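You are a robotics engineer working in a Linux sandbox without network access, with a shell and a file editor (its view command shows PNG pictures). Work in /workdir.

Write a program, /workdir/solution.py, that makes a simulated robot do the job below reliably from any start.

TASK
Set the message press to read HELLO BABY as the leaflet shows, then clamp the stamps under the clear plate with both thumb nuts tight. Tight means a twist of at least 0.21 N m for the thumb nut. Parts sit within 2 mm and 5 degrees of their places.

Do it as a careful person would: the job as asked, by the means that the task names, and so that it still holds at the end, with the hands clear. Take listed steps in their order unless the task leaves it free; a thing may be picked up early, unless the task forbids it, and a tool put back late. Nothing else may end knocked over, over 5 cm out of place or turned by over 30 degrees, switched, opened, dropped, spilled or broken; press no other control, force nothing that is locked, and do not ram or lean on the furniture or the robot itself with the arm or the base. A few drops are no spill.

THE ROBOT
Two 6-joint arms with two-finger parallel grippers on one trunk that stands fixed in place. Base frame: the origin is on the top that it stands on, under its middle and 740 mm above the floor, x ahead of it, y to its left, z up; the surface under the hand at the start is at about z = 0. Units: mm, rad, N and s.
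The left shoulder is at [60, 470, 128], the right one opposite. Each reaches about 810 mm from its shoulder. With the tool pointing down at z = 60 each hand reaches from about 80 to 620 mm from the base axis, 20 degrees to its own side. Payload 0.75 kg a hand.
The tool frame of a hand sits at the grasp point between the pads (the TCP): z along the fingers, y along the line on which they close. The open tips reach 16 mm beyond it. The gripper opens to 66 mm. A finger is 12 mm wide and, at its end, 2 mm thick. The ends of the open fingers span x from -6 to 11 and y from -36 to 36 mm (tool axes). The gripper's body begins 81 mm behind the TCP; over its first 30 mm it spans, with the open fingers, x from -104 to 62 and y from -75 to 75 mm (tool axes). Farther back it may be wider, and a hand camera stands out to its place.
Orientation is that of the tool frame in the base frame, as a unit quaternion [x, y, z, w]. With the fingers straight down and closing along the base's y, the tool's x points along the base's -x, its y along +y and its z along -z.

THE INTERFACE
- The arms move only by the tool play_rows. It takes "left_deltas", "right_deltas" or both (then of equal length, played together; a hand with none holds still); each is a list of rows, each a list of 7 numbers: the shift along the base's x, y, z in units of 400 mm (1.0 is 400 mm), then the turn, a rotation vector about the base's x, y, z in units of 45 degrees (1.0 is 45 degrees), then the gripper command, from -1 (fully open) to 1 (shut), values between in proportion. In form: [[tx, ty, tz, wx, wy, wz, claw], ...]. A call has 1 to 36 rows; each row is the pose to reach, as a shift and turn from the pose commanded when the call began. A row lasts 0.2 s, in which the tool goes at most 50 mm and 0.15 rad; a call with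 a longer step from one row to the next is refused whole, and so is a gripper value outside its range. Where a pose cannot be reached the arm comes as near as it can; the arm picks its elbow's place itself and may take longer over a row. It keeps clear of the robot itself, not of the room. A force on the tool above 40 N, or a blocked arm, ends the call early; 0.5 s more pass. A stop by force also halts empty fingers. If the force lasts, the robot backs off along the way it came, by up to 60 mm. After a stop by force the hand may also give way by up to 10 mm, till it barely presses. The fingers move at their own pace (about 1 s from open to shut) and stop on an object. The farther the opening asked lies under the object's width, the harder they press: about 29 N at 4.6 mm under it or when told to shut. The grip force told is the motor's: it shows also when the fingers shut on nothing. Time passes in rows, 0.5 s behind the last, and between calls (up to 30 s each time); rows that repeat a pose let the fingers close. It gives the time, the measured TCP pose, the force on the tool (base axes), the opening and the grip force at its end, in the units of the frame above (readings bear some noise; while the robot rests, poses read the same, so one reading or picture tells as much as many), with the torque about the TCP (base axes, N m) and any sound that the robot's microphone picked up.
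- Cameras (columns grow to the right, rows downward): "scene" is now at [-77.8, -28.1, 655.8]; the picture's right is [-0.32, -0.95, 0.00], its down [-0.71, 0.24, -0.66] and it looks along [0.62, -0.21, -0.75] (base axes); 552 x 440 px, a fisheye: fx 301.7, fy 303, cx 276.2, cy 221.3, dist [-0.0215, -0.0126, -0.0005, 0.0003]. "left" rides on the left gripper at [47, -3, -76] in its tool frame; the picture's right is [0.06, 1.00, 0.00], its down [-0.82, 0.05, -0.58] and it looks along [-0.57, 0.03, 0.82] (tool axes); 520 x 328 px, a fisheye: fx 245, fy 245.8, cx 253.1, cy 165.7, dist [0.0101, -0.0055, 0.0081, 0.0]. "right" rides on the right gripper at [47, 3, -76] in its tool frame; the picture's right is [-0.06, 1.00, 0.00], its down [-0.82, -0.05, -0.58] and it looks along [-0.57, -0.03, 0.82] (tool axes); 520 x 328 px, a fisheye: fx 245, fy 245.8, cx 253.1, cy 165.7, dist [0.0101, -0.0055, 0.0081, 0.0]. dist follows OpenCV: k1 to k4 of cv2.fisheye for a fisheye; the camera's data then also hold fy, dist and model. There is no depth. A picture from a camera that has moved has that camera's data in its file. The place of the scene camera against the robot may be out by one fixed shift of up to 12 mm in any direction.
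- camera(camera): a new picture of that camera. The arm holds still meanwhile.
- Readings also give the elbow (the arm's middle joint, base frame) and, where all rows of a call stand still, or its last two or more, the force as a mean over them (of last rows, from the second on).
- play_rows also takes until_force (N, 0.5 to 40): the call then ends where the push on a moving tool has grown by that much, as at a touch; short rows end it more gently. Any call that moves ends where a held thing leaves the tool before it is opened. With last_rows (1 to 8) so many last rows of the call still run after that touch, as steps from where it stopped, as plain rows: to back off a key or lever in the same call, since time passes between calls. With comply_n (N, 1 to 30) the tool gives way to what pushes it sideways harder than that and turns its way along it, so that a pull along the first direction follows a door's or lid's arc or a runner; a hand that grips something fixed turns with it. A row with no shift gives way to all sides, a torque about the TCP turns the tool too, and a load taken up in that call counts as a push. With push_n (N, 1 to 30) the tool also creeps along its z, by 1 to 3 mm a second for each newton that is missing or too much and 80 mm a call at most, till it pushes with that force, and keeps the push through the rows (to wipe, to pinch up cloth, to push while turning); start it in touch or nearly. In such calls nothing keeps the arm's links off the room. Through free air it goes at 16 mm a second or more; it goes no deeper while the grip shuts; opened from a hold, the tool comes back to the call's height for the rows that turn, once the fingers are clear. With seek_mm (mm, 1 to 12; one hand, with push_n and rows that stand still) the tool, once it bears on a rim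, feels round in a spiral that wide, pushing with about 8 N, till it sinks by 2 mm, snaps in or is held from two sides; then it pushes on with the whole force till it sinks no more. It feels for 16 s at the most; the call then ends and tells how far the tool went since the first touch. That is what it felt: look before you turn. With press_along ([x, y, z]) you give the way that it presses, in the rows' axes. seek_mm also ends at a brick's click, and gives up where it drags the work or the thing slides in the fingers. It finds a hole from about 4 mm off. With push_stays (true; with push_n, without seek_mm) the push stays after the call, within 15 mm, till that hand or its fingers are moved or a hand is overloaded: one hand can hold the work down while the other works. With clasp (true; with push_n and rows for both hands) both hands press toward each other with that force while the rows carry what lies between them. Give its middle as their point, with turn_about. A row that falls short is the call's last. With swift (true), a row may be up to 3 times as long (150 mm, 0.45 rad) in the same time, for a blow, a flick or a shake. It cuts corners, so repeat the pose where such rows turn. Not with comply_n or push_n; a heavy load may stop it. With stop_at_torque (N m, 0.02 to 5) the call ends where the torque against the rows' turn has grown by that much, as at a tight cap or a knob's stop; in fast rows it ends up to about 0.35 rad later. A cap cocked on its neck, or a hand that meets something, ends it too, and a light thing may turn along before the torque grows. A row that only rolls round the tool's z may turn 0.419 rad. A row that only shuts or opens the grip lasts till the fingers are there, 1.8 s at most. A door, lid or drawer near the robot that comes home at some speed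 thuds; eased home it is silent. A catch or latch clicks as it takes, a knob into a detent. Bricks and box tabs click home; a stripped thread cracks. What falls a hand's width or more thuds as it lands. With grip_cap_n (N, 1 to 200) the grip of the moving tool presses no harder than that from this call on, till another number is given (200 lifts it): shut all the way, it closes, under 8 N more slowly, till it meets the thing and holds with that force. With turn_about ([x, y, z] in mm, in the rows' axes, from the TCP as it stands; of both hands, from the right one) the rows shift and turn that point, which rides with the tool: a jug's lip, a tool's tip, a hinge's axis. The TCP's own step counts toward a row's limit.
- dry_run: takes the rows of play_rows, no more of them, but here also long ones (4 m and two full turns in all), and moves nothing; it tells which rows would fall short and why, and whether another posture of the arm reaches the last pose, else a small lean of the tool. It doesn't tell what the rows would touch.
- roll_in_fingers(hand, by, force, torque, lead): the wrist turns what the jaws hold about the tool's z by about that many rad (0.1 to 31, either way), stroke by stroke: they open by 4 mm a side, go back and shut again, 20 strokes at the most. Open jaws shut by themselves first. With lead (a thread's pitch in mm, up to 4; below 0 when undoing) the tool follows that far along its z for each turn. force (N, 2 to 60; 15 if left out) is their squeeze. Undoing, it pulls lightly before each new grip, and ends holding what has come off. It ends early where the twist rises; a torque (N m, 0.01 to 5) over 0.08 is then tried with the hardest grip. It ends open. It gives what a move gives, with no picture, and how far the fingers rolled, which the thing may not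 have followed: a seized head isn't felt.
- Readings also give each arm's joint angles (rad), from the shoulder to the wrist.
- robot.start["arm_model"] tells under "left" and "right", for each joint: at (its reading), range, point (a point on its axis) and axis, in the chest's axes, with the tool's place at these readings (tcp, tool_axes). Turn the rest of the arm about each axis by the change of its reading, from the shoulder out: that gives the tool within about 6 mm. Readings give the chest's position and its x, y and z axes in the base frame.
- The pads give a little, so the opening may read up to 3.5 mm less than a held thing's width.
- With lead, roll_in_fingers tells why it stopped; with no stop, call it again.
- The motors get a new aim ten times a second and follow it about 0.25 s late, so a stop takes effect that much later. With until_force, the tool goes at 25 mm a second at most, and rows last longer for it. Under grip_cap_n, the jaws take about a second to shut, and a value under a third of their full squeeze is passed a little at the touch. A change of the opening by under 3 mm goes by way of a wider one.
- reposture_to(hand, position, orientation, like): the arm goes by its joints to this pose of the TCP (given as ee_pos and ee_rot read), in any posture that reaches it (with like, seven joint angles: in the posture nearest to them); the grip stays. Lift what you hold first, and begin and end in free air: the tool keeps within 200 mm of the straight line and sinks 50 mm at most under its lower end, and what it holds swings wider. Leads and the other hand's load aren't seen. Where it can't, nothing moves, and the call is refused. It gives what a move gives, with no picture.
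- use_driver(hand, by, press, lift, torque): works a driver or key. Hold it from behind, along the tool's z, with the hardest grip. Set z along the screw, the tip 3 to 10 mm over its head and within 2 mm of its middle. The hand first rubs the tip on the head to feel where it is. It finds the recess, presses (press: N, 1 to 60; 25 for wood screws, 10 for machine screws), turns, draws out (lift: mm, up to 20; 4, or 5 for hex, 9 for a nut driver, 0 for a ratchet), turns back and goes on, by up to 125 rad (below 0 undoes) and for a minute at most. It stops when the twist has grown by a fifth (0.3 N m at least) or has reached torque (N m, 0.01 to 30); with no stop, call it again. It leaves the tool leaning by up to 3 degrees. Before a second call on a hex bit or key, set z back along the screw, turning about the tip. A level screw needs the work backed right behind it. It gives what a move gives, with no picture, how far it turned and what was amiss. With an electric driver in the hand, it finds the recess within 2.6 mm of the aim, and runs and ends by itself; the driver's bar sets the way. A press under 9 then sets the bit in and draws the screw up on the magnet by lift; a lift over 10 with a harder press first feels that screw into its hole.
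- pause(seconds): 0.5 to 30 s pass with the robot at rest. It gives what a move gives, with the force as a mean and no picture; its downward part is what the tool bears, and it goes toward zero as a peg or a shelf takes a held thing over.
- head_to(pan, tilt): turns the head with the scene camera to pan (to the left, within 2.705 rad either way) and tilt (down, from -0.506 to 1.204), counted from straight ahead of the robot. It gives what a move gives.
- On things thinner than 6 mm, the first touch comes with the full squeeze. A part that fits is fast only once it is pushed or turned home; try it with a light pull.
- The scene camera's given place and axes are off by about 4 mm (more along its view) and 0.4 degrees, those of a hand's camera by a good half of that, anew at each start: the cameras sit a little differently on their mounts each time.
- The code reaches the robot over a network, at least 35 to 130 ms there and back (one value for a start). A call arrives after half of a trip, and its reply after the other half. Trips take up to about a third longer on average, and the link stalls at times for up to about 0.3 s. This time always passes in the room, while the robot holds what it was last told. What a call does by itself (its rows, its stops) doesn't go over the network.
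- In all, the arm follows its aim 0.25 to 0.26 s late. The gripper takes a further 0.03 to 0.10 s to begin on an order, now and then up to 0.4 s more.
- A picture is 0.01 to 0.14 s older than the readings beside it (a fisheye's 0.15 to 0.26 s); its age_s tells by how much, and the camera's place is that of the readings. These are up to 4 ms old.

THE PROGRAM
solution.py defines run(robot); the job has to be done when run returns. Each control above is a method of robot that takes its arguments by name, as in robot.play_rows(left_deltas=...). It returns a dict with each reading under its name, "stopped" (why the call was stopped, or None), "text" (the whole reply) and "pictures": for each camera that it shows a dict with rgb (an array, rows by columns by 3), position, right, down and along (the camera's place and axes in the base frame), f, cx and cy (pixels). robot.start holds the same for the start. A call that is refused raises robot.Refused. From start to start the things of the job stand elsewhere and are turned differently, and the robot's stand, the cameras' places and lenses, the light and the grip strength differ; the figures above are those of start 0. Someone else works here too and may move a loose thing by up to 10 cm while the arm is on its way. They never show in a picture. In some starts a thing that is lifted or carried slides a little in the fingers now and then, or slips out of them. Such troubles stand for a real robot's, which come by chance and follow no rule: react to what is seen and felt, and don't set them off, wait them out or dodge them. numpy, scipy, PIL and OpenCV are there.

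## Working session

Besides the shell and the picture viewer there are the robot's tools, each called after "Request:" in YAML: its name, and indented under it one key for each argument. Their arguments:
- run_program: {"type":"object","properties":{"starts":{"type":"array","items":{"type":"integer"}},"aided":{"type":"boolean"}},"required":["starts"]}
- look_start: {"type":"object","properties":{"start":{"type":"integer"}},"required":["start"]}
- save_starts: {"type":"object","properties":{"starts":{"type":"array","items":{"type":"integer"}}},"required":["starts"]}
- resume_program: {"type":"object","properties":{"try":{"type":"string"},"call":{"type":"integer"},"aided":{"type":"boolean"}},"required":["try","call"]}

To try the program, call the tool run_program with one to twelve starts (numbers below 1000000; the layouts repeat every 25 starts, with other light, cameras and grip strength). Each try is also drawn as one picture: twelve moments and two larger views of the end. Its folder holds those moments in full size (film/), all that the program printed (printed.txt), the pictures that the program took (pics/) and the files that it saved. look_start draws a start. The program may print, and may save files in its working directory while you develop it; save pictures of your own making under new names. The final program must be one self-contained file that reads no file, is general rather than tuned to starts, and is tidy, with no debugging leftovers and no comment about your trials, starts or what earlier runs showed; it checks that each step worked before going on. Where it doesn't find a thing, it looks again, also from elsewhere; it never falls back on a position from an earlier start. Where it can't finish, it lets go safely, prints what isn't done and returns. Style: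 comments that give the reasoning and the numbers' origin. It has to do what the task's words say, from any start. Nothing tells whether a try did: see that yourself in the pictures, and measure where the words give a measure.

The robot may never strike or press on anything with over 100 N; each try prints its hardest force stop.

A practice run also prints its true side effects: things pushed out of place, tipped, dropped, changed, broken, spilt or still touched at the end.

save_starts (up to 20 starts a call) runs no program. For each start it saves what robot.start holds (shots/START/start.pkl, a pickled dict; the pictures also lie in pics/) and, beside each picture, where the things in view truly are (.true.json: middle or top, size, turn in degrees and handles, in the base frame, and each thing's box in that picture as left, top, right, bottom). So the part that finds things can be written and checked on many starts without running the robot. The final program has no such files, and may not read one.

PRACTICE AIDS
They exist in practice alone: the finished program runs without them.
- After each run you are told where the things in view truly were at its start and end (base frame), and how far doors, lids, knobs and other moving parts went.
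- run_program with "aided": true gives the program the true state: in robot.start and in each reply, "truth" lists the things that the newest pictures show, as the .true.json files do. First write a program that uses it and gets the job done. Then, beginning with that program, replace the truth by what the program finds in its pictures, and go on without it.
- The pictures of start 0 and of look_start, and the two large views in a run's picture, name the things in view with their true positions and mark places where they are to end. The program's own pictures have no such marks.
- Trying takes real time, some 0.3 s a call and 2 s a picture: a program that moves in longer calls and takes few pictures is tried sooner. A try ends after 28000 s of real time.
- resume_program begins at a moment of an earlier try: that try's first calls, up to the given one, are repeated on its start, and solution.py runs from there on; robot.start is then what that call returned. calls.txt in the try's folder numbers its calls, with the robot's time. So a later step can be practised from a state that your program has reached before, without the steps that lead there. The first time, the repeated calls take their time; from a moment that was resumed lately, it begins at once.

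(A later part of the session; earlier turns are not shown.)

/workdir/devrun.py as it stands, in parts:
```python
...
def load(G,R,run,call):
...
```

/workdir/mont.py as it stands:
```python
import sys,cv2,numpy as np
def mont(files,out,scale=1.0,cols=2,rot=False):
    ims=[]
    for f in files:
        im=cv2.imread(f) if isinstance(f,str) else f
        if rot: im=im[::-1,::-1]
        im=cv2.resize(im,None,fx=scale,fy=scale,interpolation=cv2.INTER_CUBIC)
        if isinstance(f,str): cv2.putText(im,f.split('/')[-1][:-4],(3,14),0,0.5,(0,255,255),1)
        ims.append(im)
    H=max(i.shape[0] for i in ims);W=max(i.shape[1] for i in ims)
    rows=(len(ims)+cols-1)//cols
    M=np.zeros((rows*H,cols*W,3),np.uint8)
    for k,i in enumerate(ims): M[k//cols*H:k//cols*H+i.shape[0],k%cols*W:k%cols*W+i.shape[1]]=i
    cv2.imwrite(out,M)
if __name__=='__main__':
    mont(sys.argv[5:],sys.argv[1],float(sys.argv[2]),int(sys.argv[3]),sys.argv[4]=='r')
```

```bash
cd /workdir; cat src/j_things.py src/k_plan.py src/l_place.py; cat x_main.py devrun.py
```

```text
# ------------------------------------------------------------------ the loose things and their grasps

# The tool's pose in the thing's frame, the width gripped, and what it adds to the cost of setting the thing home.
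Grasp = collections.namedtuple("Grasp", "tool width drawback")
PITCHES = (0, 12, -12, 25, -25, 38, -38)


def tips_at(height, yaw, pitch, depth=0.0, aside=0.0):
    """The tool that closes level on a point of a thing's axis, with its tips so far beyond and beside it."""
    return pose((0, 0, height)) @ hand_down(yaw * DEG) @ pose(axes=rot((0, pitch * DEG, 0))) @ pose((aside, 0, depth) - TIPS)


class Thing:
    """A loose thing. Till a hand's camera has measured it, only its place is known, to about 10 mm.

    body: its boxes. turns: its symmetries. height: of its seat on the press. entry: how far above that it bears on
    a rim when it misses. feet: where it would bear. placed: the place on the press where it has been set, or None.
    """

    letter, feet, turns = None, [(0, 0, 0)], (0, 180)

    def __init__(self, p, strength=1.0):
        self.pose, self.strength = p, strength
        self.measured, self.placed, self.looks, self.failed = False, None, 0, collections.Counter()

    def __str__(self):
        return " ".join(filter(None, (type(self).__name__.lower(), self.letter)))

    @classmethod
    def seat(cls, at):
        return flat(*at, cls.height)

    @property
    def middle(self):
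        return self.pose @ self.body[0][0]

    @property
    def opaque(self):
        return self.body

    def boxes(self):
        if self.measured:
            return moved(self.pose, self.body)
        return [box(self.pose, (-19, -19, 0), (19, 19, 28))] if self.strength > SURE else []

    def outline(self):
        """Points all over the body, 12 mm apart at the most, so that no other thing fits between them."""
        return np.vstack([apply(middle, list(itertools.product(*(np.linspace(-h, h, 2 + int(h / 6)) for h in half))))
                          for middle, half in self.body])

    def offset(self, seat, p):
        return min((to_twist(inverse(seat) @ other) for other in self.alike(p)), key=lambda off: abs(off[5]))

    def alike(self, p):
        return [p @ flat(0, 0, 0, turn * DEG) for turn in self.turns]

    def nearest(self, p):
        """Of the poses that look like p, the one nearest to the pose known so far."""
        return max(self.alike(p), key=lambda other: np.sum(other[:3, :3] * self.pose[:3, :3]))


class Stamp(Thing):
    body, height, entry = [HEAD, FOOT], SEAT, 5.1
    # Seated, the upper 11 mm of the head stand above the deck, and the rows leave room only across the long side.
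    # A lying stamp is taken 3 mm higher, to pass over the 12 mm high tray that it may lie against.
    grasps = [Grasp(tips_at(13.5, yaw, side + pitch, -1 - abs(pitch) / 30 - 3 * bool(side % 180 and abs(pitch) < 30)),
                    25.7 if yaw % 180 else 21.5, 0 if yaw % 180 and not side and abs(pitch) < 30 else np.inf)
              for yaw in range(0, 360, 90) for side in range(0, 360, 90) for pitch in PITCHES]

    @property
    def turns(self):
        return (0, 180) if self.letter in (None, "H", "O") else (0,)

    def find(self, view, place, reach):
        p, letter = find_upright(view, place, reach) or find_tipped(view, place, reach) or (None, None)
        if p is None:
            return None
        known, self.letter = self.letter, letter
        p, self.letter = self.nearest(p), letter or known
        return p

    def fit(self, view, guess, prior, reaches):
        return fit_stamp(view, guess, self.letter, prior, reaches)


class Nut(Thing):
    # A nut sinks 4.4 mm onto its stud before the thread takes.
    body, height, entry, turns, bears = column(np.eye(4), 14, 0, 15), 45.4, 4.4, range(0, 360, 45), False
    # Each pad takes two lobes, 11 mm apart; it is that wide only from 2 mm behind its tip on.
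    grasps = [Grasp(tips_at(10, yaw + 22.5, pitch, 6 - abs(pitch) / 12, 0.5), 26.4, np.inf if pitch else 0)
              for yaw in range(0, 360, 45) for pitch in PITCHES]

    def offset(self, seat, p):
        """On its stud, a nut may be turned anyhow, and lower by any way."""
        off = super().offset(seat, p)
        return np.r_[off[:2], max(off[2], 0), off[3:5], 0]

    def find(self, view, place, reach):
        p = find_nut(view, place, reach)
        return None if p is None else self.nearest(p)

    def fit(self, view, guess, prior, reaches):
        return fit_round(view, guess, nut_lines, prior, reaches)


class Plate(Thing):
    body, opaque, height, entry, feet = [KNOB, SHEET], [KNOB], 33.5, 15.5, [(*at, 0) for at in STUDS]
    # Fingers that close along the plate keep it from tipping on one stud, and the camera sees both its ends.
    grasps = [Grasp(tips_at(28, yaw, pitch, 5), 27.4, 1.5 * abs(math.sin(yaw * DEG)))
              for yaw in range(0, 360, 30) for pitch in PITCHES]

    def boxes(self):
        return moved(self.pose, self.body)

    def find(self, view, place, reach):
        return find_plate(view, self.pose)

    def fit(self, view, guess, prior, reaches):
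        return fit_round(view, guess, plate_lines, prior, reaches)


# ------------------------------------------------------------------ choosing the arm, the grasp and a place to regrasp

HOVER = 27.0        # from this far above a grasp the camera sees the thing between the fingers
RELAY_COST = 3.0    # putting down and regrasping: worse than a lean of 12 degrees, better than one of 25
SPOTS = [flat(x, y) for x in range(60, 481, 20) for y in range(-420, 421, 20)]

# One carry, to the thing's seat (final) or to a place on the table.
Move = collections.namedtuple("Move", "cost arm grasp opening end final")


def lean_cost(tool):
    """The hand's body meets the table at a lean of 57 degrees toward its camera, or of 41 away from it."""
    lean = math.acos(np.clip(-tool[2, 2], -1, 1)) / DEG
    return 0.5 * (lean / 12) ** 2 if lean < (56 if tool[2, 0] < 0 else 42) else np.inf


def effort(space, p, grasp):
    """(cost, opening of the fingers) to take or leave a thing at p with this grasp."""
    tool, best = p @ grasp.tool, (np.inf, None)
    q = space.arm.joints_for(tool, 0.1) if lean_cost(tool) < np.inf else None
    above = None if q is None else space.arm.joints_for(raised(tool, HOVER), 0.07)
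    if above is None:
        return best
    cost = lean_cost(tool) + 0.05 * abs(q[5]) + 4 * max(0, 0.6 + space.arm.link.crank - above[2])
    for play, drawback in ((15, 0), (10, 0.6), (7, 2)):
        room, body = space.gaps(q, grasp.width + play)
        if room > 1.5 and body > 5:
            best = min(best, (cost + drawback + max(0, 4.5 - room) + 0.1 * max(0, 30 - body), grasp.width + play))
        if room > 4.5:
            break
    return best


def cheapest(p, options, bound):
    """(cost, option) of the best of the options (cost so far, space, grasp), sorted by cost, at p."""
    best = (bound, None)
    for option in options:
        cost, space, grasp = option[:3]
        if cost + lean_cost(p @ grasp.tool) < best[0]:
            best = min(best, (cost + effort(space, p, grasp)[0], option), key=lambda found: found[0])
    return best


def stances(thing):
    """The ways in which a thing can rest on the table, upright first."""
    tips = ((90, 0, 0), (-90, 0, 0), (0, 90, 0), (0, -90, 0), (180, 0, 0)) if isinstance(thing, Stamp) else ()
    return [np.eye(4)] + [resting(pose(axes=rot(np.array(tip) * DEG)) @ inverse(HEAD[0]), thing.body, 0) for tip in tips]


def free_spots(thing, boxes, stance, detour):
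    """(cost, pose) of places on the table with room round the thing, the cheapest first."""
    outline = apply(stance, thing.outline())
    inner = np.abs(outline[:, :2]).max(axis=0).min()
    ranked = [(detour(spot) + 0.04 * max(0, 40 - room), spot) for spot in SPOTS
              if (room := clearance(apply(spot, [(0, 0, 5), (0, 0, 25)]), boxes) - inner) > 14]
    for cost, spot in sorted(ranked, key=lambda item: item[0]):
        for yaw in range(0, 360, 30):
            p = spot @ flat(0, 0, 0, yaw * DEG)
            if clearance(apply(p, outline), boxes) > 12:
                yield cost, p @ stance


def regrasp(thing, seat, stance, starts, ends, boxes, best):
    """A move that is cheaper than best, if there is one, to a spot where one of the ends can take the thing on."""
    least = [min((cost + lean_cost(stance @ grasp.tool) for cost, _, grasp, *_ in options), default=np.inf)
             for options in (starts, ends)]
    for cost, p in free_spots(thing, boxes, stance, lambda spot: 0.002 * (apart(spot, thing.pose) + apart(spot, seat))):
        cost += RELAY_COST
        if cost + least[0] + min(least[1], 40) >= best.cost - 0.3:
            break
        # Where none can, the thing is at least brought nearer.
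        cost += cheapest(p, ends, min(40 + 0.05 * apart(p, seat), best.cost - cost - least[0]))[0]
        first, option = cheapest(p, starts, best.cost - cost - 0.01)
        if option is not None:
            best = Move(cost + first, option[1].arm, option[2], option[3], p, False)
    return best


def plan(thing, seat, arms, boxes, active):
    """The first move of the cheapest way to bring a thing to its seat; its cost is infinite if there is none."""
    starts, ends, flips, best = [], [], [], Move(np.inf, *[None] * 5)
    for space, grasp in itertools.product([Space(arm, boxes) for arm in arms], thing.grasps):
        start, opening = effort(space, thing.pose, grasp)
        start += 0.5 * (space.arm is not active) + 4 * thing.failed[space.arm.name, id(grasp)]
        end, goal = min(((grasp.drawback + effort(space, p, grasp)[0], p) for p in thing.alike(seat)
                         if grasp.drawback < np.inf), key=lambda found: found[0], default=(np.inf, None))
        starts.append((start, space, grasp, opening))
        ends.append((end, space, grasp))
        flips.append((lean_cost(grasp.tool), space, grasp))
        if start + end < best.cost:
            best = Move(start + end, space.arm, grasp, opening, goal, True)
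    starts, ends, flips = (sorted((option for option in options if option[0] < np.inf), key=lambda option: option[0])
                           for options in (starts, ends, flips))
    boxes = boxes + robot_boxes(arms)
    best = regrasp(thing, seat, np.eye(4), starts, ends, boxes, best) if ends else best
    if best.cost == np.inf and tilt_of(thing.pose) > 45 * DEG:
        # A stamp that cannot be stood up from where it lies is first laid on a side in the open.
        for side in stances(thing)[1:]:
            best = regrasp(thing, seat, side, starts, flips, boxes, best)
    return best


# ------------------------------------------------------------------ keeping track of the table

class Workplace:
    """The arms, and what is known of the things. All poses lie on the scene camera's map."""

    def __init__(self, robot):
        self.robot = robot
        self.arms = [Arm(robot, name) for name in ("left", "right")]
        for arm in self.arms:
            seat_camera(arm)
        self.things, self.fixed, self.paper, self.trays = [], [], [], []
        self.press, self.lift, self.active, self.lost = None, 0.0, None, None

    def boxes(self, *without):
        return self.fixed + [b for thing in self.things if thing not in without for b in thing.boxes()]

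    def space(self, arm):
        return Space(arm, self.boxes(arm.load), None if arm.load is None else apply(arm.held, arm.load.outline()))

    def park(self, arm):
        """Beside the table's middle, out of the scene camera's view of it and of the other arm's way."""
        self.space(arm).travel(pose(arm.shoulder + (230, 0, 100)) @ hand_down(), FULL_OPENING)

    def use(self, arm):
        """One arm works at a time."""
        if self.active not in (None, arm):
            self.park(self.active)
        self.active = arm

    def overview(self, pan):
        self.use(None)
        self.robot.head_to(pan=pan, tilt=1.2 - abs(pan) / 4)
        view = View(self.robot.camera(camera="scene")["pictures"]["scene"])
        view.pose = raised(view.pose, self.lift)
        return view

    def prepare(self):
        for arm in self.arms:
            self.park(arm)
        self.find_fixtures()
        for arm in self.arms:
            self.use(arm)
            calibrate(arm, self.press, self.boxes())
        self.inspect_all(SURE)
        # Things may have been moved meanwhile.
        self.take_stock(self.overview(0.0))
        self.inspect_all(SURE)
        return True

    def find_fixtures(self):
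        for pan in (0.0, 0.45, -0.45):
            view = self.overview(pan)
            press = Survey(view).press()
            if press is not None:
                break
        else:
            raise Trouble("the press is not in view")
        # The press's size in the picture tells the error of the camera's height.
        self.press, self.lift = flat(*press[:2, 3], 0, yaw_of(press)), -press[2, 3]
        view.pose = raised(view.pose, self.lift)
        survey = Survey(view)
        survey.cover(press_boxes(self.press) + robot_boxes(self.arms))
        self.trays, leaflet = survey.trays(), survey.leaflet()
        self.fixed = press_boxes(self.press) + self.trays
        if leaflet is not None:
            self.paper = [leaflet_box(leaflet, 1, 12)]
            self.fixed.append(leaflet_box(leaflet @ flat(-4, 0), 150, 8))
        self.take_stock(view)

    def take_stock(self, view, near=None):
        """Adds what the view shows and is not known yet. A hand's view counts only near the place looked at."""
        survey = Survey(view)
        # From afar, the grey of the press passes for pink.
        survey.cover(self.paper + robot_boxes(self.arms) + [b for t in self.things if t.placed for b in t.boxes()]
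                     + press_boxes(self.press) * (near is None))
        for strength, kind, p in survey.small_things():
            reached = min(apart(p, pose(arm.shoulder)) for arm in self.arms) < 700 and -140 < p[0, 3] < 680
            if reached and abs(p[1, 3]) < 600 and (near is None or apart(p, near) < 150) and all(
                    apart(p, thing.middle) > 20 for thing in self.things):
                self.things.append((Nut if kind == "nut" else Stamp)(raised(p, self.floor_at(p)), strength))
        if not any(isinstance(thing, Plate) for thing in self.things) and (p := survey.plate()) is not None:
            self.things.append(Plate(p))
        note("stock", [(str(t), np.round(t.pose[:2, 3]).tolist(), round(t.strength, 3)) for t in self.things if not t.measured])  # DEV

    def floor_at(self, p):
        """About how high a thing stands there: on the plate, the deck or a pocket's rim, in a tray, or on the table."""
        point = np.array([[*p[:2, 3], 11]])
        for plate in self.things:
            if isinstance(plate, Plate) and plate.placed and clearance(point + 25 * UP, plate.boxes()) < 2:
                return 40
        return 16 if clearance(point, press_boxes(self.press)) < 0 else 4 if clearance(point, self.trays) < -6 else 0

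    def measure(self, thing, view, reach):
        """The pose at which the view shows the thing, within reach of where it was known to be, or None."""
        bottom = corners(moved(thing.pose, thing.body))[:, 2].min()
        p = thing.find(view, np.r_[thing.middle[:2, 3], bottom], reach)
        note("measure", thing, None if p is None else to_twist(inverse(thing.pose) @ p))  # DEV
        if p is None or any(t is not thing and t.placed and type(t) is type(thing) and
                            np.linalg.norm((t.pose - p)[:3, 3]) < 10 for t in self.things):
            return None
        # Away from the press, the arm's idea of its height is a few mm off; the floor tells better.
        floor = self.floor_at(p @ thing.body[0][0])
        level = resting(p, thing.body, floor)
        thing.pose, thing.measured = level if floor < 10 and abs(level[2, 3] - p[2, 3]) < 6 else p, True
        self.things = [t for t in self.things if t is thing or t.placed or apart(t.middle, thing.middle) > 16]
        return p

    def lose(self, thing, near):
        self.things, self.lost = [t for t in self.things if t is not thing], near

    def look_at(self, target, depth, **ways):
        """A picture of the target from the nearer hand that has a place to take it from, or None."""
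        for arm in sorted(self.arms, key=lambda a: apart(pose(target), pose(a.shoulder)) - 30 * (a is self.active)):
            p = self.space(arm).viewpoint(target, depth, **ways)
            if p is not None:
                self.use(arm)
                self.space(arm).travel(p, FULL_OPENING)
                return arm.look()
        return None

    def inspect(self, thing):
        """A close look; each further one is from another side."""
        ways = dict(yaws=[130 * thing.looks + d for d in (0, 40, -40)], leans=(20, 0, 35, -20)) if thing.looks else {}
        thing.looks += 1
        target = thing.middle[:3, 3]
        view = self.look_at(target, 120 if isinstance(thing, Plate) else 85, **ways)
        if view is None or self.measure(thing, view, 18) is not None:
            return
        # A nut that was half hidden looks as faint as a stamp.
        nut = Nut(thing.pose)
        if isinstance(thing, Stamp) and self.measure(nut, view, 18) is not None:
            self.things.append(nut)
        elif pink_middle(view, target, 18, 0.04) is None and thing.looks > isinstance(thing, Plate):
            self.lose(thing, self.lost)

    def inspect_all(self, least):
        while todo := [t for t in self.things if not t.measured and t.looks < 3 and t.strength > least]:
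            here = self.press if self.active is None else self.active.pose
            side = 0 if self.active is None else np.sign(self.active.shoulder[1])
            self.inspect(min(todo, key=lambda t: apart(t.pose, here) + 1000 * (t.pose[1, 3] * side < 0)))

    def look_round(self, near):
        view = self.look_at(near[:3, 3] * (1, 1, 0), 170)
        if view is not None:
            self.take_stock(view, near)

    def searches(self):
        """Ever wider ways to look for what is missing; each gives how faint a patch is then worth a close look."""
        yield SURE
        if self.lost is not None:
            near, self.lost = self.lost, None
            self.look_round(near)
            yield SURE
        for pan in (0.0, 0.6, -0.6):
            self.take_stock(self.overview(pan))
            yield SURE
        for x, y in [self.press[:2, 3], *((x, y) for y in (400, 200, 0, -200, -400) for x in (60, 260, 460))]:
            self.look_round(flat(x, y))
            yield SURE
        yield 0.0

    def provide(self, kind, letter):
        """The loose things of this kind and letter. A lying stamp that hides its letter may be any."""
        for least in self.searches():
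            self.inspect_all(least)
            for wanted in (letter, None):
                found = [t for t in self.things if isinstance(t, kind) and t.measured and not t.placed and t.letter == wanted]
                if found:
                    return found
        return []


def run(robot):
    R,_,save=devrun.install(globals(),robot);job=None
    try:
        job=devrun.restore(globals(),R)
        if job is None: job=Job(R)
        else: job.prepare=lambda:True
        try:
            job.work();print("DONE")
        except Unfinished as reason:
            print("not done:",reason)
        job.leave()
    finally: save(job)
"""dev: logging wrappers; the lines marked DEV in src are dropped from the final file"""
import os; os.environ['OMP_NUM_THREADS']=os.environ['OPENBLAS_NUM_THREADS']='1'
import sys,pickle,traceback,time,numpy as np
np.set_printoptions(linewidth=220,suppress=True,precision=2)
class Log:
    def __init__(s,robot): s._r=robot; s.start=robot.start; s.Refused=robot.Refused; s.log=[('start',{},robot.start)]; s.views=[]; s.t=0
    def __getattr__(s,n):
        f=getattr(s._r,n)
        def g(**k):
            r=f(**k); s.log.append((n,k,r)); s.t=r.get('t',s.t); return r
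        return g
def install(G,robot):
    R=Log(robot);out=open('notes.txt','w')
    def note(*a):
        a=[x*[1,1,1,1e3,1e3,1e3] if isinstance(x,np.ndarray) and x.shape==(6,) and np.abs(x[3:]).max()<1.6 else round(float(x),2) if isinstance(x,(float,np.floating)) else x for x in a]
        print('[c%d v%d t%d]'%(len(R.log)-1,len(R.views)-1,R.t),*a,file=out,flush=True)
    G['note']=note
    look=G['Arm'].look
    def look2(s):
        v=look(s);R.views.append(dict(call=len(R.log)-1,arm=s.name,pose=v.pose,mount=s.mount,opening=s.opening,q=s.q,base=s.base,errors=s.errors));return v
    G['Arm'].look=look2
    def save(job=None):
        pickle.dump(R.log,open('log.pkl','wb'));pickle.dump(dict(views=R.views,press=getattr(job,'press',None),fixed=getattr(job,'fixed',None),**getattr(R,'extra_',{}) if 'extra_' in R.__dict__ else {}),open('views.pkl','wb'))
    return R,note,save

# checkpoints: the Job's state at a call, for resume_program (/workdir/resume.txt: "RUN call")
def _dump(job):
    def arm(a): return {k:v for k,v in a.__dict__.items() if k not in('robot','link','load')}|dict(load=job.things.index(a.load) if a.load in job.things else None)
    import collections
    d={k:v for k,v in job.__dict__.items() if k not in('robot','arms','things','active','prepare')}
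    for k,v in d.items():
        if isinstance(v,list) and any(x is t for x in v for t in job.things): d[k]=('things',[job.things.index(x) for x in v])
    return dict(job=d,arms=[arm(a)|dict(reply={k:v for k,v in a.reply.items() if k!='pictures'}) for a in job.arms],things=[(type(t).__name__,dict(t.__dict__)|dict(failed=collections.Counter())) for t in job.things],active=None if job.active is None else job.arms.index(job.active))
def checkpointer(G,R):
    C={}
    def checkpoint(job):
        C[len(R.log)-1+R.first]=pickle.loads(pickle.dumps(_dump(job)));pickle.dump(dict(C=C,start=R.origin),open('check.pkl','wb'));G['note']('checkpoint',len(R.log)-1+R.first)
    G['checkpoint']=checkpoint
def load(G,R,run,call):
    D=pickle.load(open(f'/workdir/runs/{run}/check.pkl','rb'));d=D['C'][call];R.start=D['start'];R.origin=D['start'];R.first=call
    job=G['Job'](R);job.things=[]
    for n,st in d['things']:
        t=G[n].__new__(G[n]);t.__dict__.update(st);job.things.append(t)
    job.__dict__.update({k:[job.things[i] for i in v[1]] if isinstance(v,tuple) and v[0]=='things' else v for k,v in d['job'].items()})
    for a,st in zip(job.arms,d['arms']):
        a.__dict__.update(st);a.load=None if a.load is None else job.things[a.load]
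    job.active=None if d['active'] is None else job.arms[d['active']]
    return job
def restore(G,R):
    R.first=0;R.origin=R.start;checkpointer(G,R)
    if R.start.get('t',0)==0 and 'arm_model' in R.start and len(R.start.get('pictures',{}))==3: return None
    run,call=open('/workdir/resume.txt').read().split();job=load(G,R,run,int(call));R.log[0]=('start',{},R.origin);return job
```

```bash
cd /workdir; ls runs | tail -30; cat tr.py; grep -n "stamp Y" runs/016_start42/notes.txt | head -30
```

```text
011_start4
011_start5
011_start6
011_start7
011_start8
012_start0
012_start10
012_start12
012_start17
012_start5
012_start9
013_start13
013_start3
014_start13
015_start26
015_start27
015_start31
015_start44
016_start25
016_start29
016_start30
016_start33
016_start34
016_start35
016_start36
016_start37
016_start39
016_start40
016_start41
016_start42
"""dev: python tr.py RUN c0 c1 name  - calls with truth + notes"""
import pickle,sys,re,numpy as np
np.set_printoptions(linewidth=220,suppress=True,precision=1)
d,c0,c1,name=sys.argv[1],int(sys.argv[2]),int(sys.argv[3]),sys.argv[4]
L=pickle.load(open(f'runs/{d}/log.pkl','rb'));N={}
for l in open(f'runs/{d}/notes.txt'):
    m=re.match(r'\[c(\d+) (v\S+)',l)
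    if m and 'checkpoint' not in l and ' press ' not in l: N.setdefault(int(m[1]),[]).append(m[2]+l[l.index(']')+1:].rstrip()[:170])
for i in range(c0,c1+1):
    n,k,r=L[i]
    T=[(*t['centre'],t['yaw'],t.get('tilt')) for t in r.get('truth',[]) if name in t['name']]
    T=' '.join(str(np.array(t,float).round().astype(int).tolist()) for t in T)
    if n=='play_rows':
        a='left' if 'left_deltas' in k else 'right'
        print(i,a[0],len(k[a+'_deltas']),'ee',np.array(r[a+'_ee_pos']),'F',np.array(r[a+'_ft_force']),r[a+'_grip_width'],T,r['stopped'] or '',r.get('sound') or '')
    elif n!='camera': print(i,n,k)
    for x in N.get(i,[]): print('      ',x)
44:[c56 v24 t115] measure stamp Y [ 0.23  3.02 -0.24 -0.   -0.01 -2.76]
244:[c230 v91 t378] MOVE stamp Y [ 78.23 105.02   0.1 ] right 2.5 40.7 True [226.91 -11.59]
246:[c232 v92 t381] measure stamp Y [ 1.57  2.5  -2.65 -4.85  4.58 31.77]
248:[c234 v93 t383] measure stamp Y [ 0.69 -0.6  -0.22 -1.06  1.53 -3.59]
249:[c236 v93 t387] gripped stamp Y 24.9 -11.84
298:[c275 v112 t425] measure stamp Y [ -1.49  -0.63   1.24  -1.34   3.15 -82.49]
299:[c275 v112 t425] seated? stamp Y Y [ -1.49  -0.63   1.24  -1.34   3.15 -82.49]
326:[c278 v113 t434] measure stamp Y [ -0.49  -3.01  -0.95 -15.02   0.6  -12.47]
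327:[c278 v113 t434] seated? stamp Y Y [ -0.49  -3.01  -0.95 -15.02   0.6  -12.47]
333:[c280 v114 t443] measure stamp Y [   3.79   -0.65    1.5    -3.81 -258.71    0.26]
334:[c280 v114 t443] seated? stamp Y Y [   3.79   -0.65    1.5    -3.81 -258.71    0.26]
337:[c283 v115 t455] measure stamp Y [-1.24  0.52  0.35  4.36  9.69 55.02]
338:[c283 v115 t455] seated? stamp Y Y [-1.24  0.52  0.35  4.36  9.69 55.02]
```

```bash
cd /workdir; cat vw.py an35.py an38.py; grep -h "gripped" runs/01[56]*/notes.txt | awk '{print $NF}' | sort -n | awk '{a[NR]=$1} END{print NR; for(i=1;i<=12;i++) printf "%s ",a[i]; print ""; for(i=NR-12;i<=NR;i++) printf "%s ",a[i]; print ""}'
```

```text
"""dev: rebuild the Views of a run"""
import os; os.environ['OMP_NUM_THREADS']='1'
from core import *; import core,pickle,sys
from mont import mont
np.set_printoptions(linewidth=220,suppress=True,precision=2)
core.note=lambda *a:None
class Fake:
    def __init__(s,st): s.start=st
class Run:
    def __init__(s,d):
        s.L=pickle.load(open(f'runs/{d}/log.pkl','rb'));s.D=pickle.load(open(f'runs/{d}/views.pkl','rb'));s.press=s.D['press'];s.n=len(s.D['views'])
    def arm(s,i):
        d=s.D['views'][i];a=Arm(Fake(s.L[0][2]),d['arm']);a.mount,a.q,a.base,a.errors=d['mount'],d['q'],d['base'],d['errors'];return a
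    def view(s,i):
        d=s.D['views'][i];v=View(s.L[d['call']][2]['pictures'][d['arm']]);v.pose=d['pose'];s.arm(i).mask_fingers(v,d['opening']);return v
    def truth(s):
        T={}
        for n,k,r in s.L:
            for t in r.get('truth',[]): T[(t['name'],tuple(t['centre']))]=t
        return list(T.values())
def draw(v,samples_list=(),crop=None,s=1,label=None):
    im=np.clip(v.rgb[...,::-1],0,255).astype(np.uint8);x0=y0=0
    if crop is not None:
        c,r=crop;x0,y0=int(c[0])-r,int(c[1])-r;im=cv2.copyMakeBorder(im,400,400,400,400,0)[y0+400:y0+400+2*r,x0+400:x0+400+2*r]
    im=cv2.resize(im,None,fx=s,fy=s,interpolation=cv2.INTER_CUBIC)
    for pts,col in samples_list:
        for u in v.project(pts[:,:3]): cv2.circle(im,(int((u[0]-x0+.5)*s),int((u[1]-y0+.5)*s)),1,col,-1)
    if label: cv2.putText(im,label,(3,14),0,.45,(0,0,255),1)
    return im
if __name__=='__main__':
    R=Run(sys.argv[1]);sc=float(sys.argv[2]);cols=int(sys.argv[3])
    mont([draw(R.view(int(i)),s=sc,label=i) for i in sys.argv[4:]],'v/a.png',1,cols)
from vw import *
R=Run(sys.argv[1]);ims=[]
for i in map(int,sys.argv[2:]):
    v=R.view(i);a=R.arm(i);c=v.project(apply(inverse(a.mount),[TIPS]))[0]
    ims.append(draw(v,crop=(c,70),s=3,label=str(i)))
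mont(ims,'v/a.png',1,3)
import glob,re,sys,numpy as np,collections
np.set_printoptions(linewidth=220,suppress=True,precision=1)
for d in sorted(glob.glob(sys.argv[1])):
    prev='';S=collections.Counter();tries=collections.Counter();first=False
    for l in open(d+'/notes.txt'):
        w=l[l.index(']')+1:].split()
        if not w: continue
        if w[0]=='MOVE': cur=' '.join(w[1:3]);n=0
        if w[0]=='load':
            v=np.array(re.findall(r'-?\d+\.?\d*',l[l.rindex('[')+1:l.rindex(']')]),float)
            if prev!='gripped' and (np.abs(v[:3]).max()>1.5 or np.abs(v[3:]).max()>45): print(d[5:],cur,l.strip())
        if w[0]=='seated?':
            v=re.findall(r'-?\d+\.?\d*',l[l.rindex('[')+1:]) if l.count('[')>1 else None
            ok=v is not None and np.abs(np.array(v[:3],float)).max()<2 and np.linalg.norm(np.array(v[3:],float))<87
            S[('first' if first else 'later',w[1],bool(ok))]+=1
            if first and not ok: print('    ',d[5:],l.strip())
            first=False
        if w[0]=='insert': first=True
        if w[0] not in('press','upright','nut','plate'): prev=w[0]
    print(d[5:],{k:v for k,v in S.items() if not k[2]})
234
-11.84 -8.77 -5.24 -5.1 -4.74 -4.23 -4.22 -4.13 -3.64 -3.41 -3.39 -3.37 
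1.11 1.14 1.18 1.18 1.19 1.28 1.42 1.44 1.48 1.57 1.68 2.06 3.13 
```

```bash
cd /workdir; python tr.py 016_start42 230 284 "letter y" | cut -c1-200; grep "gripped" runs/01[56]*/notes.txt | awk '$NF<-4'
```

```text
       v91   upright B B 0.98 0.85 0.88
       v91 measure stamp B [-0.33  0.54 -0.27 15.95 12.95 -9.5 ]
       v91 seated? stamp B B [-0.33  0.54 -0.27 15.95 12.95 -9.5 ]
       v91 MOVE stamp Y [ 78.23 105.02   0.1 ] right 2.5 40.7 True [226.91 -11.59]
231 r 9 ee [ 74.2 104.8  72.3] F [-0.7 -2.2  1.9] 40.7 [75, 98, 11, 113, 0]  
       v92   upright Y Y 0.99 0.91 0.21
       v92 measure stamp Y [ 1.57  2.5  -2.65 -4.85  4.58 31.77]
233 r 4 ee [77.9 99.9 48.8] F [-1.1  9.   1.8] 40.7 [75, 98, 11, 113, 0]  
       v93   upright Y Y 0.99 0.78 0.16
       v93 measure stamp Y [ 0.69 -0.6  -0.22 -1.06  1.53 -3.59]
235 r 5 ee [76.6 99.8 20.2] F [ 0.3 -2.5  2. ] 40.7 [75, 98, 11, 113, 0]  
236 r 2 ee [76.7 98.8 17.6] F [0.6 1.1 2.8] 24.9 [76, 98, 11, 113, 0]  
       v93 gripped stamp Y 24.9 -11.84
       v94   load 0.23 0.3 [-0.    0.35 -1.11  6.35 -3.4  -1.95] 24.9
238 r 35 ee [226.5 -22.3  49.6] F [0.  1.5 3.4] 24.9 [225, -20, 40, -90, 0]  
       v95   load 0.3 0.78 [ 0.07 -1.52  7.77 14.26 -6.29 -3.8 ] 24.9
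240 r 4 ee [224.9 -20.4  37.5] F [-2.7 -9.8  5.9] 24.9 [223, -18, 27, -90, 1]  
       v96   load 0.76 0.76 [ 0.13 -0.28 -0.13 -9.61 -4.18 -0.55] 24.9
       v96 insert 0 0.9 [ 1.15 -0.4   4.31 -4.09 -8.95 -0.52] 2.41
242 r 3 ee [224.8 -20.3  37.5] F [ 0.7  0.7 13.2] 24.9 [223, -18, 27, -90, 1]  
       v97   load 0.77 0.77 [  0.08  -0.2   -0.03 -10.11  -2.9    0.35] 24.9
       v97 insert 0 -1.9 [  1.23  -0.51   4.23 -14.36 -16.02  -0.7 ] 5.21
244 r 4 ee [224.1 -21.5  49.3] F [ 1.3  0.5 -4.1] 24.9 [222, -19, 39, -90, 1]  
       v98   load 0.81 0.82 [-0.02  0.44  0.29 12.36 -0.21  3.29] 24.9
246 r 4 ee [222.7 -18.5  37.9] F [-1.2  1.1  7.3] 24.9 [221, -16, 28, -90, 0]  
       v99   load 0.61 0.6 [-0.27 -0.36 -0.45 -2.21  7.19  3.77] 24.9
       v99 insert 1 0.9 [-1.6   1.68  4.68  3.39  4.58  5.18] 3.23
248 r 3 ee [223.2 -17.5  38. ] F [-1.2  0.9 10.7] 24.9 [221, -15, 28, -90, 0]  
       v100   load 0.61 0.68 [-0.19 -0.32 -0.47 -1.26  6.45 -2.13] 24.9
       v100 insert 1 -1.9 [-1.49  2.13  4.11  5.5  10.43  2.25] 6.04
250 r 4 ee [222.5 -19.2  51. ] F [-1.6  0.6 -3.3] 24.9 [221, -17, 41, -90, 1]  
       v101   load 0.8 0.8 [ 0.05  0.38  0.3   8.2   0.18 -5.16] 24.9
252 r 4 ee [225.1 -20.3  37.4] F [0.1 0.2 6.6] 24.9 [223, -18, 27, -90, 1]  
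       v102   load 0.76 0.76 [  0.06  -0.38  -0.19 -11.26  -1.49  -1.25] 24.9
       v102 insert 2 0.9 [ 0.74 -0.67  3.7  -8.31  0.12 -0.2 ] 2.65
254 r 3 ee [225.1 -20.3  37.3] F [ 1.5  1.9 12.9] 24.9 [223, -18, 27, -90, 1]  
       v103   load 0.77 0.78 [ 0.06 -0.05  0.1  -7.08 -1.55 -2.77] 24.9
       v103 insert 2 -1.9 [  0.83  -0.72   3.74 -14.95  -3.39  -2.46] 5.17
256 r 4 ee [225.  -21.5  51.4] F [ 0.6  0.3 -4.7] 24.9 [223, -19, 42, -90, 1]  
       v104   load 0.83 0.84 [ 0.12  0.66  0.6  14.57 -3.82  3.7 ] 24.9
258 r 4 ee [224.3 -20.5  37.3] F [-0.9 -1.4  8. ] 24.9 [223, -18, 27, -90, 0]  
       v105   load 0.77 0.77 [ 0.1  -0.04  0.21 -7.67 -3.73 -3.63] 24.9
       v105 insert 3 0.9 [ 0.38 -0.17  4.67 -4.99 -9.14 -2.15] 2.83
260 r 3 ee [224.3 -20.4  37.3] F [ 0.3 -0.2 12. ] 24.9 [223, -18, 27, -90, 0]  
       v106   load 0.78 0.78 [ 0.04  0.01  0.19 -5.55 -1.22 -1.87] 24.9
       v106 insert 3 -1.9 [  0.41  -0.16   4.79  -9.55 -11.36  -4.62] 5.63
262 r 4 ee [224.2 -19.   51.9] F [ 1.1  3.2 -4.7] 24.9 [222, -17, 42, -90, 0]  
       v107   load 0.78 0.78 [ 0.    0.11 -0.11  8.61 -0.69  4.96] 24.9
264 r 4 ee [223.6 -20.3  37.6] F [-1.3  2.  10.8] 24.9 [222, -17, 27, -90, 0]  
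       v108   load 0.8 0.69 [-0.4  -0.57 -0.72 -4.35  9.79 -0.11] 24.9
       v108 insert 4 0.9 [-0.88 -0.51  3.86 -4.71  2.73 -1.33] 3.34
266 r 3 ee [223.6 -20.2  37.6] F [-0.1  1.  13.5] 24.9 [222, -17, 27, -90, 0]  
       v109   load 0.81 0.81 [-0.09 -0.05 -0.04 -2.42  5.77 -2.97] 24.9
       v109 insert 4 -1.9 [-0.99 -0.5   3.82 -5.35  7.95 -5.53] 6.55
268 r 4 ee [222.7 -20.4  50.4] F [-0.9  0.8 -4.1] 24.9 [221, -18, 41, -90, 1]  
       v110   load 0.79 0.79 [ 0.18  0.44  0.29 12.73 -2.89  3.3 ] 24.9
270 r 4 ee [226.1 -19.4  38. ] F [0.7 0.2 6.9] 24.9 [224, -17, 28, -90, 1]  
       v111   load 0.62 0.72 [ -0.07  -1.59  -1.89 -18.5   -1.6   -0.11] 24.9
       v111 insert 5 0.9 [  1.69  -1.02   2.76 -13.89  -5.6   -1.11] 3.11
272 r 2 ee [226.1 -19.4  37.9] F [ 1.4  2.2 10.4] 24.9 [224, -17, 28, -90, 1]  
273 r 2 ee [229.5 -19.6  37.5] F [3.7 2.3 8.5] 33.5 [225, -18, 26, -90, 10]  
274 r 5 ee [225.4 -20.7  67.8] F [ 0.7  0.1 -4.3] 33.8 [224, -18, 25, -90, 16]  
       v112   upright Y Y 0.97 0.61 0.18
       v112 measure stamp Y [ -1.49  -0.63   1.24  -1.34   3.15 -82.49]
       v112 seated? stamp Y Y [ -1.49  -0.63   1.24  -1.34   3.15 -82.49]
276 r 19 ee [ 288.8 -475.3  225.7] F [-3.8  1.5 -3.1] 65.9 [224, -18, 25, -90, 16]  
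277 l 16 ee [236.8  17.  116.1] F [-2.1 10.3 -1.1] 65.8 [224, -18, 25, -90, 16]  
       v113   upright H H 0.97 0.9 0.38
       v113 measure stamp H [-0.2   0.12 -0.22  0.17  1.16  0.51]
       v113 seated? stamp H H [ 0.2  -0.12 -0.22 -0.17 -1.16  0.51]
       v113   upright E E 0.97 0.91 0.34
       v113 measure stamp E [ 0.09  0.14 -0.38 -3.03  1.15  3.72]
       v113 seated? stamp E E [ 0.09  0.14 -0.38 -3.03  1.15  3.72]
       v113   upright L L 0.97 0.73 0.47
       v113 measure stamp L [ 0.28  0.17 -0.49  7.96  0.61 -4.19]
       v113 seated? stamp L L [ 0.28  0.17 -0.49  7.96  0.61 -4.19]
       v113   upright L L 0.96 0.72 0.7
       v113 measure stamp L [ 1.02 -1.07 -2.39 -4.77 -5.33 -2.13]
       v113 seated? stamp L L [ 1.02 -1.07 -2.39 -4.77 -5.33 -2.13]
       v113   upright O O 0.96 0.7 0.19
       v113 measure stamp O [-0.31  0.83 -1.16  1.51 -7.21  1.28]
       v113 seated? stamp O O [ 0.31 -0.83 -1.16 -1.51  7.21  1.28]
       v113   upright B B 0.97 0.98 0.21
       v113 measure stamp B [-0.01  0.22 -0.58  0.9   1.68  6.47]
       v113 seated? stamp B B [-0.01  0.22 -0.58  0.9   1.68  6.47]
       v113   upright A A 0.97 0.83 0.65
       v113 measure stamp A [  0.01  -0.57  -1.   -10.14   4.56  -5.49]
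       v113 seated? stamp A A [  0.01  -0.57  -1.   -10.14   4.56  -5.49]
       v113   upright B B 0.97 0.91 0.12
       v113 measure stamp B [-0.2  -0.1  -0.24 -0.63  4.28  2.13]
       v113 seated? stamp B B [-0.2  -0.1  -0.24 -0.63  4.28  2.13]
       v113   upright Y Y 0.86 0.73 0.97
       v113 measure stamp Y [ -0.49  -3.01  -0.95 -15.02   0.6  -12.47]
       v113 seated? stamp Y Y [ -0.49  -3.01  -0.95 -15.02   0.6  -12.47]
279 l 16 ee [245.8 -16.9 112.9] F [-3.   9.6 -0.4] 65.8 [224, -18, 25, -90, 16]  
       v114   upright L L 0.97 0.83 0.44
       v114 measure stamp L [-0.35 -0.12 -1.39  1.1  12.37 -4.93]
       v114 seated? stamp L L [-0.35 -0.12 -1.39  1.1  12.37 -4.93]
       v114   upright Y Y 0.95 0.84 15.1
       v114 measure stamp Y [   3.79   -0.65    1.5    -3.81 -258.71    0.26]
       v114 seated? stamp Y Y [   3.79   -0.65    1.5    -3.81 -258.71    0.26]
281 l 23 ee [300.  475.9 225.7] F [-3.7 -0.2 -4.6] 65.8 [224, -18, 25, -90, 16]  
282 r 19 ee [225.4 -30.5 114.9] F [-2.2 -7.3 -0.8] 65.9 [224, -18, 25, -90, 16]  
       v115   upright Y Y 0.96 0.75 0.18
       v115 measure stamp Y [-1.24  0.52  0.35  4.36  9.69 55.02]
       v115 seated? stamp Y Y [-1.24  0.52  0.35  4.36  9.69 55.02]
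       v115 MOVE plate [369.52 300.75   0.48] left 0.58 42.4 True [248.64  26.89]
284 r 19 ee [ 288.2 -475.4  225.1] F [-3.8  0.8 -4.2] 65.9 [224, -18, 25, -90, 16]  
runs/015_start26/notes.txt:[c199 v72 t372] gripped stamp Y 20.6 -8.77
runs/015_start31/notes.txt:[c171 v64 t305] gripped stamp B 25.1 -4.23
runs/016_start29/notes.txt:[c116 v43 t224] gripped stamp L 24.6 -4.22
runs/016_start30/notes.txt:[c167 v63 t291] gripped stamp A 25.0 -5.1
runs/016_start39/notes.txt:[c191 v74 t320] gripped stamp B 21.2 -4.13
runs/016_start41/notes.txt:[c99 v37 t194] gripped stamp E 24.7 -5.24
runs/016_start42/notes.txt:[c78 v30 t163] gripped stamp E 24.5 -4.74
runs/016_start42/notes.txt:[c236 v93 t387] gripped stamp Y 24.9 -11.84
```

```bash
cd /workdir; cat > an39.py <<'E'
import pickle,sys,numpy as np
np.set_printoptions(linewidth=220,suppress=True,precision=3)
d,c0,c1=sys.argv[1],int(sys.argv[2]),int(sys.argv[3])
L=pickle.load(open(f'runs/{d}/log.pkl','rb'))
for i in range(c0,c1+1):
    n,k,r=L[i]
    if n=='play_rows':
        a='left' if 'left_deltas' in k else 'right'
        D=np.array(k[a+'_deltas'])
        print(i,r['t'],a,'ee',r[a+'_ee_pos'],'q',r[a+'_joint angles'])
        print('   dz',np.round(D[:,2]*400,1),'last',np.round(D[-1,:3]*400,1))
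        print('   ',r['text'].split('\n')[0][:200])
    else: print(i,r['t'],n,r.get('right_ee_pos'),r.get('left_ee_pos'))
E
python an39.py 016_start42 228 238; python tr.py 015_start26 192 203 "letter y" | cut -c1-160; python an39.py 015_start26 194 200
```

```text
228 376.3 right ee [222.7, 9.0, 40.2] q [1.253, 0.609, 0.0, 1.3, -0.028, 1.22, -0.337]
   dz [0. 0.] last [0. 0. 0.]
    t: 376.3
229 378.0 right ee [221.8, 9.2, 74.1] q [1.253, 0.572, 0.0, 1.246, -0.023, 1.311, -0.337]
   dz [29.9 42.1 47.6 50.2 50.2] last [ 1.   2.6 50.2]
    t: 378.0
192 r 2 ee [ 269.4 -140.3   41.2] F [-0.9 -0.1  2. ] 33.8 [479, 82, 11, -96, 0]  
193 r 5 ee [ 270.6 -139.6   77.3] F [ 0.3  0.  -3.5] 33.9 [479, 82, 11, -96, 0]  
       v71   upright B B 0.97 0.86 1.17
       v71 measure stamp B [-0.06  0.51 -0.63 13.44 -1.83 -5.59]
       v71 seated? stamp B B [-0.06  0.51 -0.63 13.44 -1.83 -5.59]
       v71 MOVE stamp Y [484.58  87.57   0.12] left 6.29 36.5 False [180. -60.]
195 r 17 ee [ 287.9 -455.5  231.6] F [-0.6  1.  -4.2] 65.7 [479, 82, 11, -96, 0]  
196 l 31 ee [478.4  83.   67.5] F [ 3.2 -3.6  3.5] 36.6 [479, 82, 11, -96, 0]  
       v72   upright Y Y 0.98 0.96 0.4
       v72 measure stamp Y [-0.57 -0.02 -0.21 -3.22  3.32 20.47]
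198 l 5 ee [478.2  86.1  19.3] F [ 1.5 -1.5  3.2] 36.6 [479, 82, 11, -96, 0]  
199 l 2 ee [478.2  86.2  18.8] F [ 2.5 -1.6  5.8] 20.6 [479, 83, 11, -96, 0]  
       v72 gripped stamp Y 20.6 -8.77
       v73   load 0.2 0.81 [ -0.12  -0.24   8.96   0.44 -52.11  -0.32] 20.6
201 l 15 ee [178.1 -62.4  30.3] F [ 1.3 -2.1  2.4] 20.6 [176, -66, 25, -91, 3]  
       v74   load 0.84 0.87 [-0.07  0.39  0.2   9.36 22.   -4.36] 20.6
203 l 4 ee [180.9 -65.7  20.2] F [ 2.  -8.6  0.9] 20.6 [179, -69, 15, -89, 1]  
       v74   down 1 2.58Traceback (most recent call last):
  File "/workdir/an39.py", line 13, in <module>
    else: print(i,r['t'],n,r.get('right_ee_pos'),r.get('left_ee_pos'))
                  ~^^^^^
KeyError: 't'
Traceback (most recent call last):
  File "/workdir/an39.py", line 13, in <module>
    else: print(i,r['t'],n,r.get('right_ee_pos'),r.get('left_ee_pos'))
                  ~^^^^^
KeyError: 't'
```

```bash
cd /workdir; sed -i "s/else: print(i,r\['t'\],n,.*/else: print(i,n)/" an39.py; python an39.py 016_start42 229 238;  python an39.py 015_start26 195 200; python - <<'E'
import pickle
L=pickle.load(open('/workdir/runs/016_start42/log.pkl','rb'))
print(L[231][2]['text']); print(L[232][2].keys())
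E
```

```text
229 378.0 right ee [221.8, 9.2, 74.1] q [1.253, 0.572, 0.0, 1.246, -0.023, 1.311, -0.337]
   dz [29.9 42.1 47.6 50.2 50.2] last [ 1.   2.6 50.2]
    t: 378.0
230 camera
231 381.8 right ee [74.2, 104.8, 72.3] q [1.555, 0.918, 0.0, 0.623, -0.024, 1.599, -0.428]
   dz [ -8.9  -8.5  -8.   -7.2  -8.2  -9.5 -15.  -17.5 -17.5] last [-147.7   91.2  -17.5]
    t: 381.8
232 camera
233 383.6 right ee [77.9, 99.9, 48.8] q [1.552, 0.918, 0.0, 0.703, -0.033, 1.543, -0.45]
   dz [ -9.6 -15.  -17.5 -17.5] last [  8.   -4.2 -17.5]
    t: 383.6
234 camera
235 385.6 right ee [76.6, 99.8, 20.2] q [1.552, 0.944, 0.0, 0.749, -0.026, 1.48, -0.45]
   dz [ -1.  -26.8 -32.3 -34.8 -34.8] last [ -7.8  -0.6 -34.8]
    t: 385.6
236 387.1 right ee [76.7, 98.8, 17.6] q [1.552, 0.944, 0.0, 0.756, -0.028, 1.473, -0.45]
   dz [0. 0.] last [0. 0. 0.]
    t: 387.1
237 camera
238 395.0 right ee [226.5, -22.3, 49.6] q [1.225, 0.511, 0.0, 1.438, -0.026, 1.19, 2.768]
   dz [37.7 65.8 76.8 76.5 76.2 76.  75.7 75.5 75.2 75.  74.8 74.6 74.4 74.2 74.  73.8 73.6 73.4 73.3 73.1 72.9 72.8 72.6 72.5 72.3 72.2 72.1 71.9 71.8 71.7 46.6 34.4 28.8 26.3 26.3] last [ 155.  -123.2   26.3]
    t: 395.0
195 361.9 right ee [287.9, -455.5, 231.6] q [-0.028, -0.442, 0.0, 1.993, 0.106, 1.581, 0.026]
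   dz [  2.8  15.5  30.1  43.8  56.7  68.9  80.3  91.2 105.8 115.9 125.6 135.2 141.3 144.1 145.3 145.9 145.9] last [  17.8 -322.7  145.9]
    t: 361.9
196 368.9 left ee [478.4, 83.0, 67.5] q [0.77, 0.904, 0.0, 0.668, -0.066, 1.581, -2.482]
   dz [  -2.1   -6.5  -11.1  -15.7  -20.4  -25.2  -30.2  -35.2  -40.3  -45.6  -50.9  -56.3  -61.7  -67.3  -73.   -78.7  -84.4  -90.2  -96.1 -102.  -108.  -114.1 -120.1 -126.3 -132.4 -138.5 -143.9 -149.3 -154.9 -157.4 -157.4] last [ 188.8 -398.6 -157.4]
    t: 368.9
197 camera
198 370.9 left ee [478.2, 86.1, 19.3] q [0.764, 0.953, 0.0, 0.733, -0.059, 1.503, -2.482]
   dz [-30.6 -42.8 -48.3 -50.8 -50.8] last [  1.3   4.9 -50.8]
    t: 370.9
199 372.2 left ee [478.2, 86.2, 18.8] q [0.764, 0.953, 0.0, 0.735, -0.059, 1.501, -2.482]
   dz [0. 0.] last [0. 0. 0.]
    t: 372.2
200 camera
t: 381.8
left_ee_pos: [302.9, 478.3, 228.7]
left_ee_rot: [0.031, 0.999, 0.025, 0.021]
left_ft_force: [0.2, -0.6, 0.6]
left_moment: [0.02, -0.03, 0.05]
left_grip_width: 65.8
left_finger_force: 0.2
left_joint angles: [0.007, -0.412, 0.0, 1.979, -0.051, 1.532, -0.054]
left_elbow: [-6.2, 466.8, 426.7]
right_ee_pos: [74.2, 104.8, 72.3]
right_ee_rot: [0.836, -0.548, 0.009, -0.008]
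right_ft_force: [-0.7, -2.2, 1.9]
right_moment: [-0.09, 0.01, -0.08]
right_grip_width: 40.7
right_finger_force: 0.1
right_joint angles: [1.555, 0.918, 0.0, 0.623, -0.024, 1.599, -0.428]
right_elbow: [63.1, -193.6, 264.7]
right joints allow a turn about the tool's z of: [3.491, -2.618]
chest position: [0.0, 0.0, 128.1]
chest axes: [[1.0, 0.0, 0.0], [0.0, 1.0, 0.0], [0.0, 0.0, 1.0]]
head pan, tilt: [-0.002, 1.201]
dict_keys(['stopped', 'text', 'taken', 'truth', 'pictures'])
```

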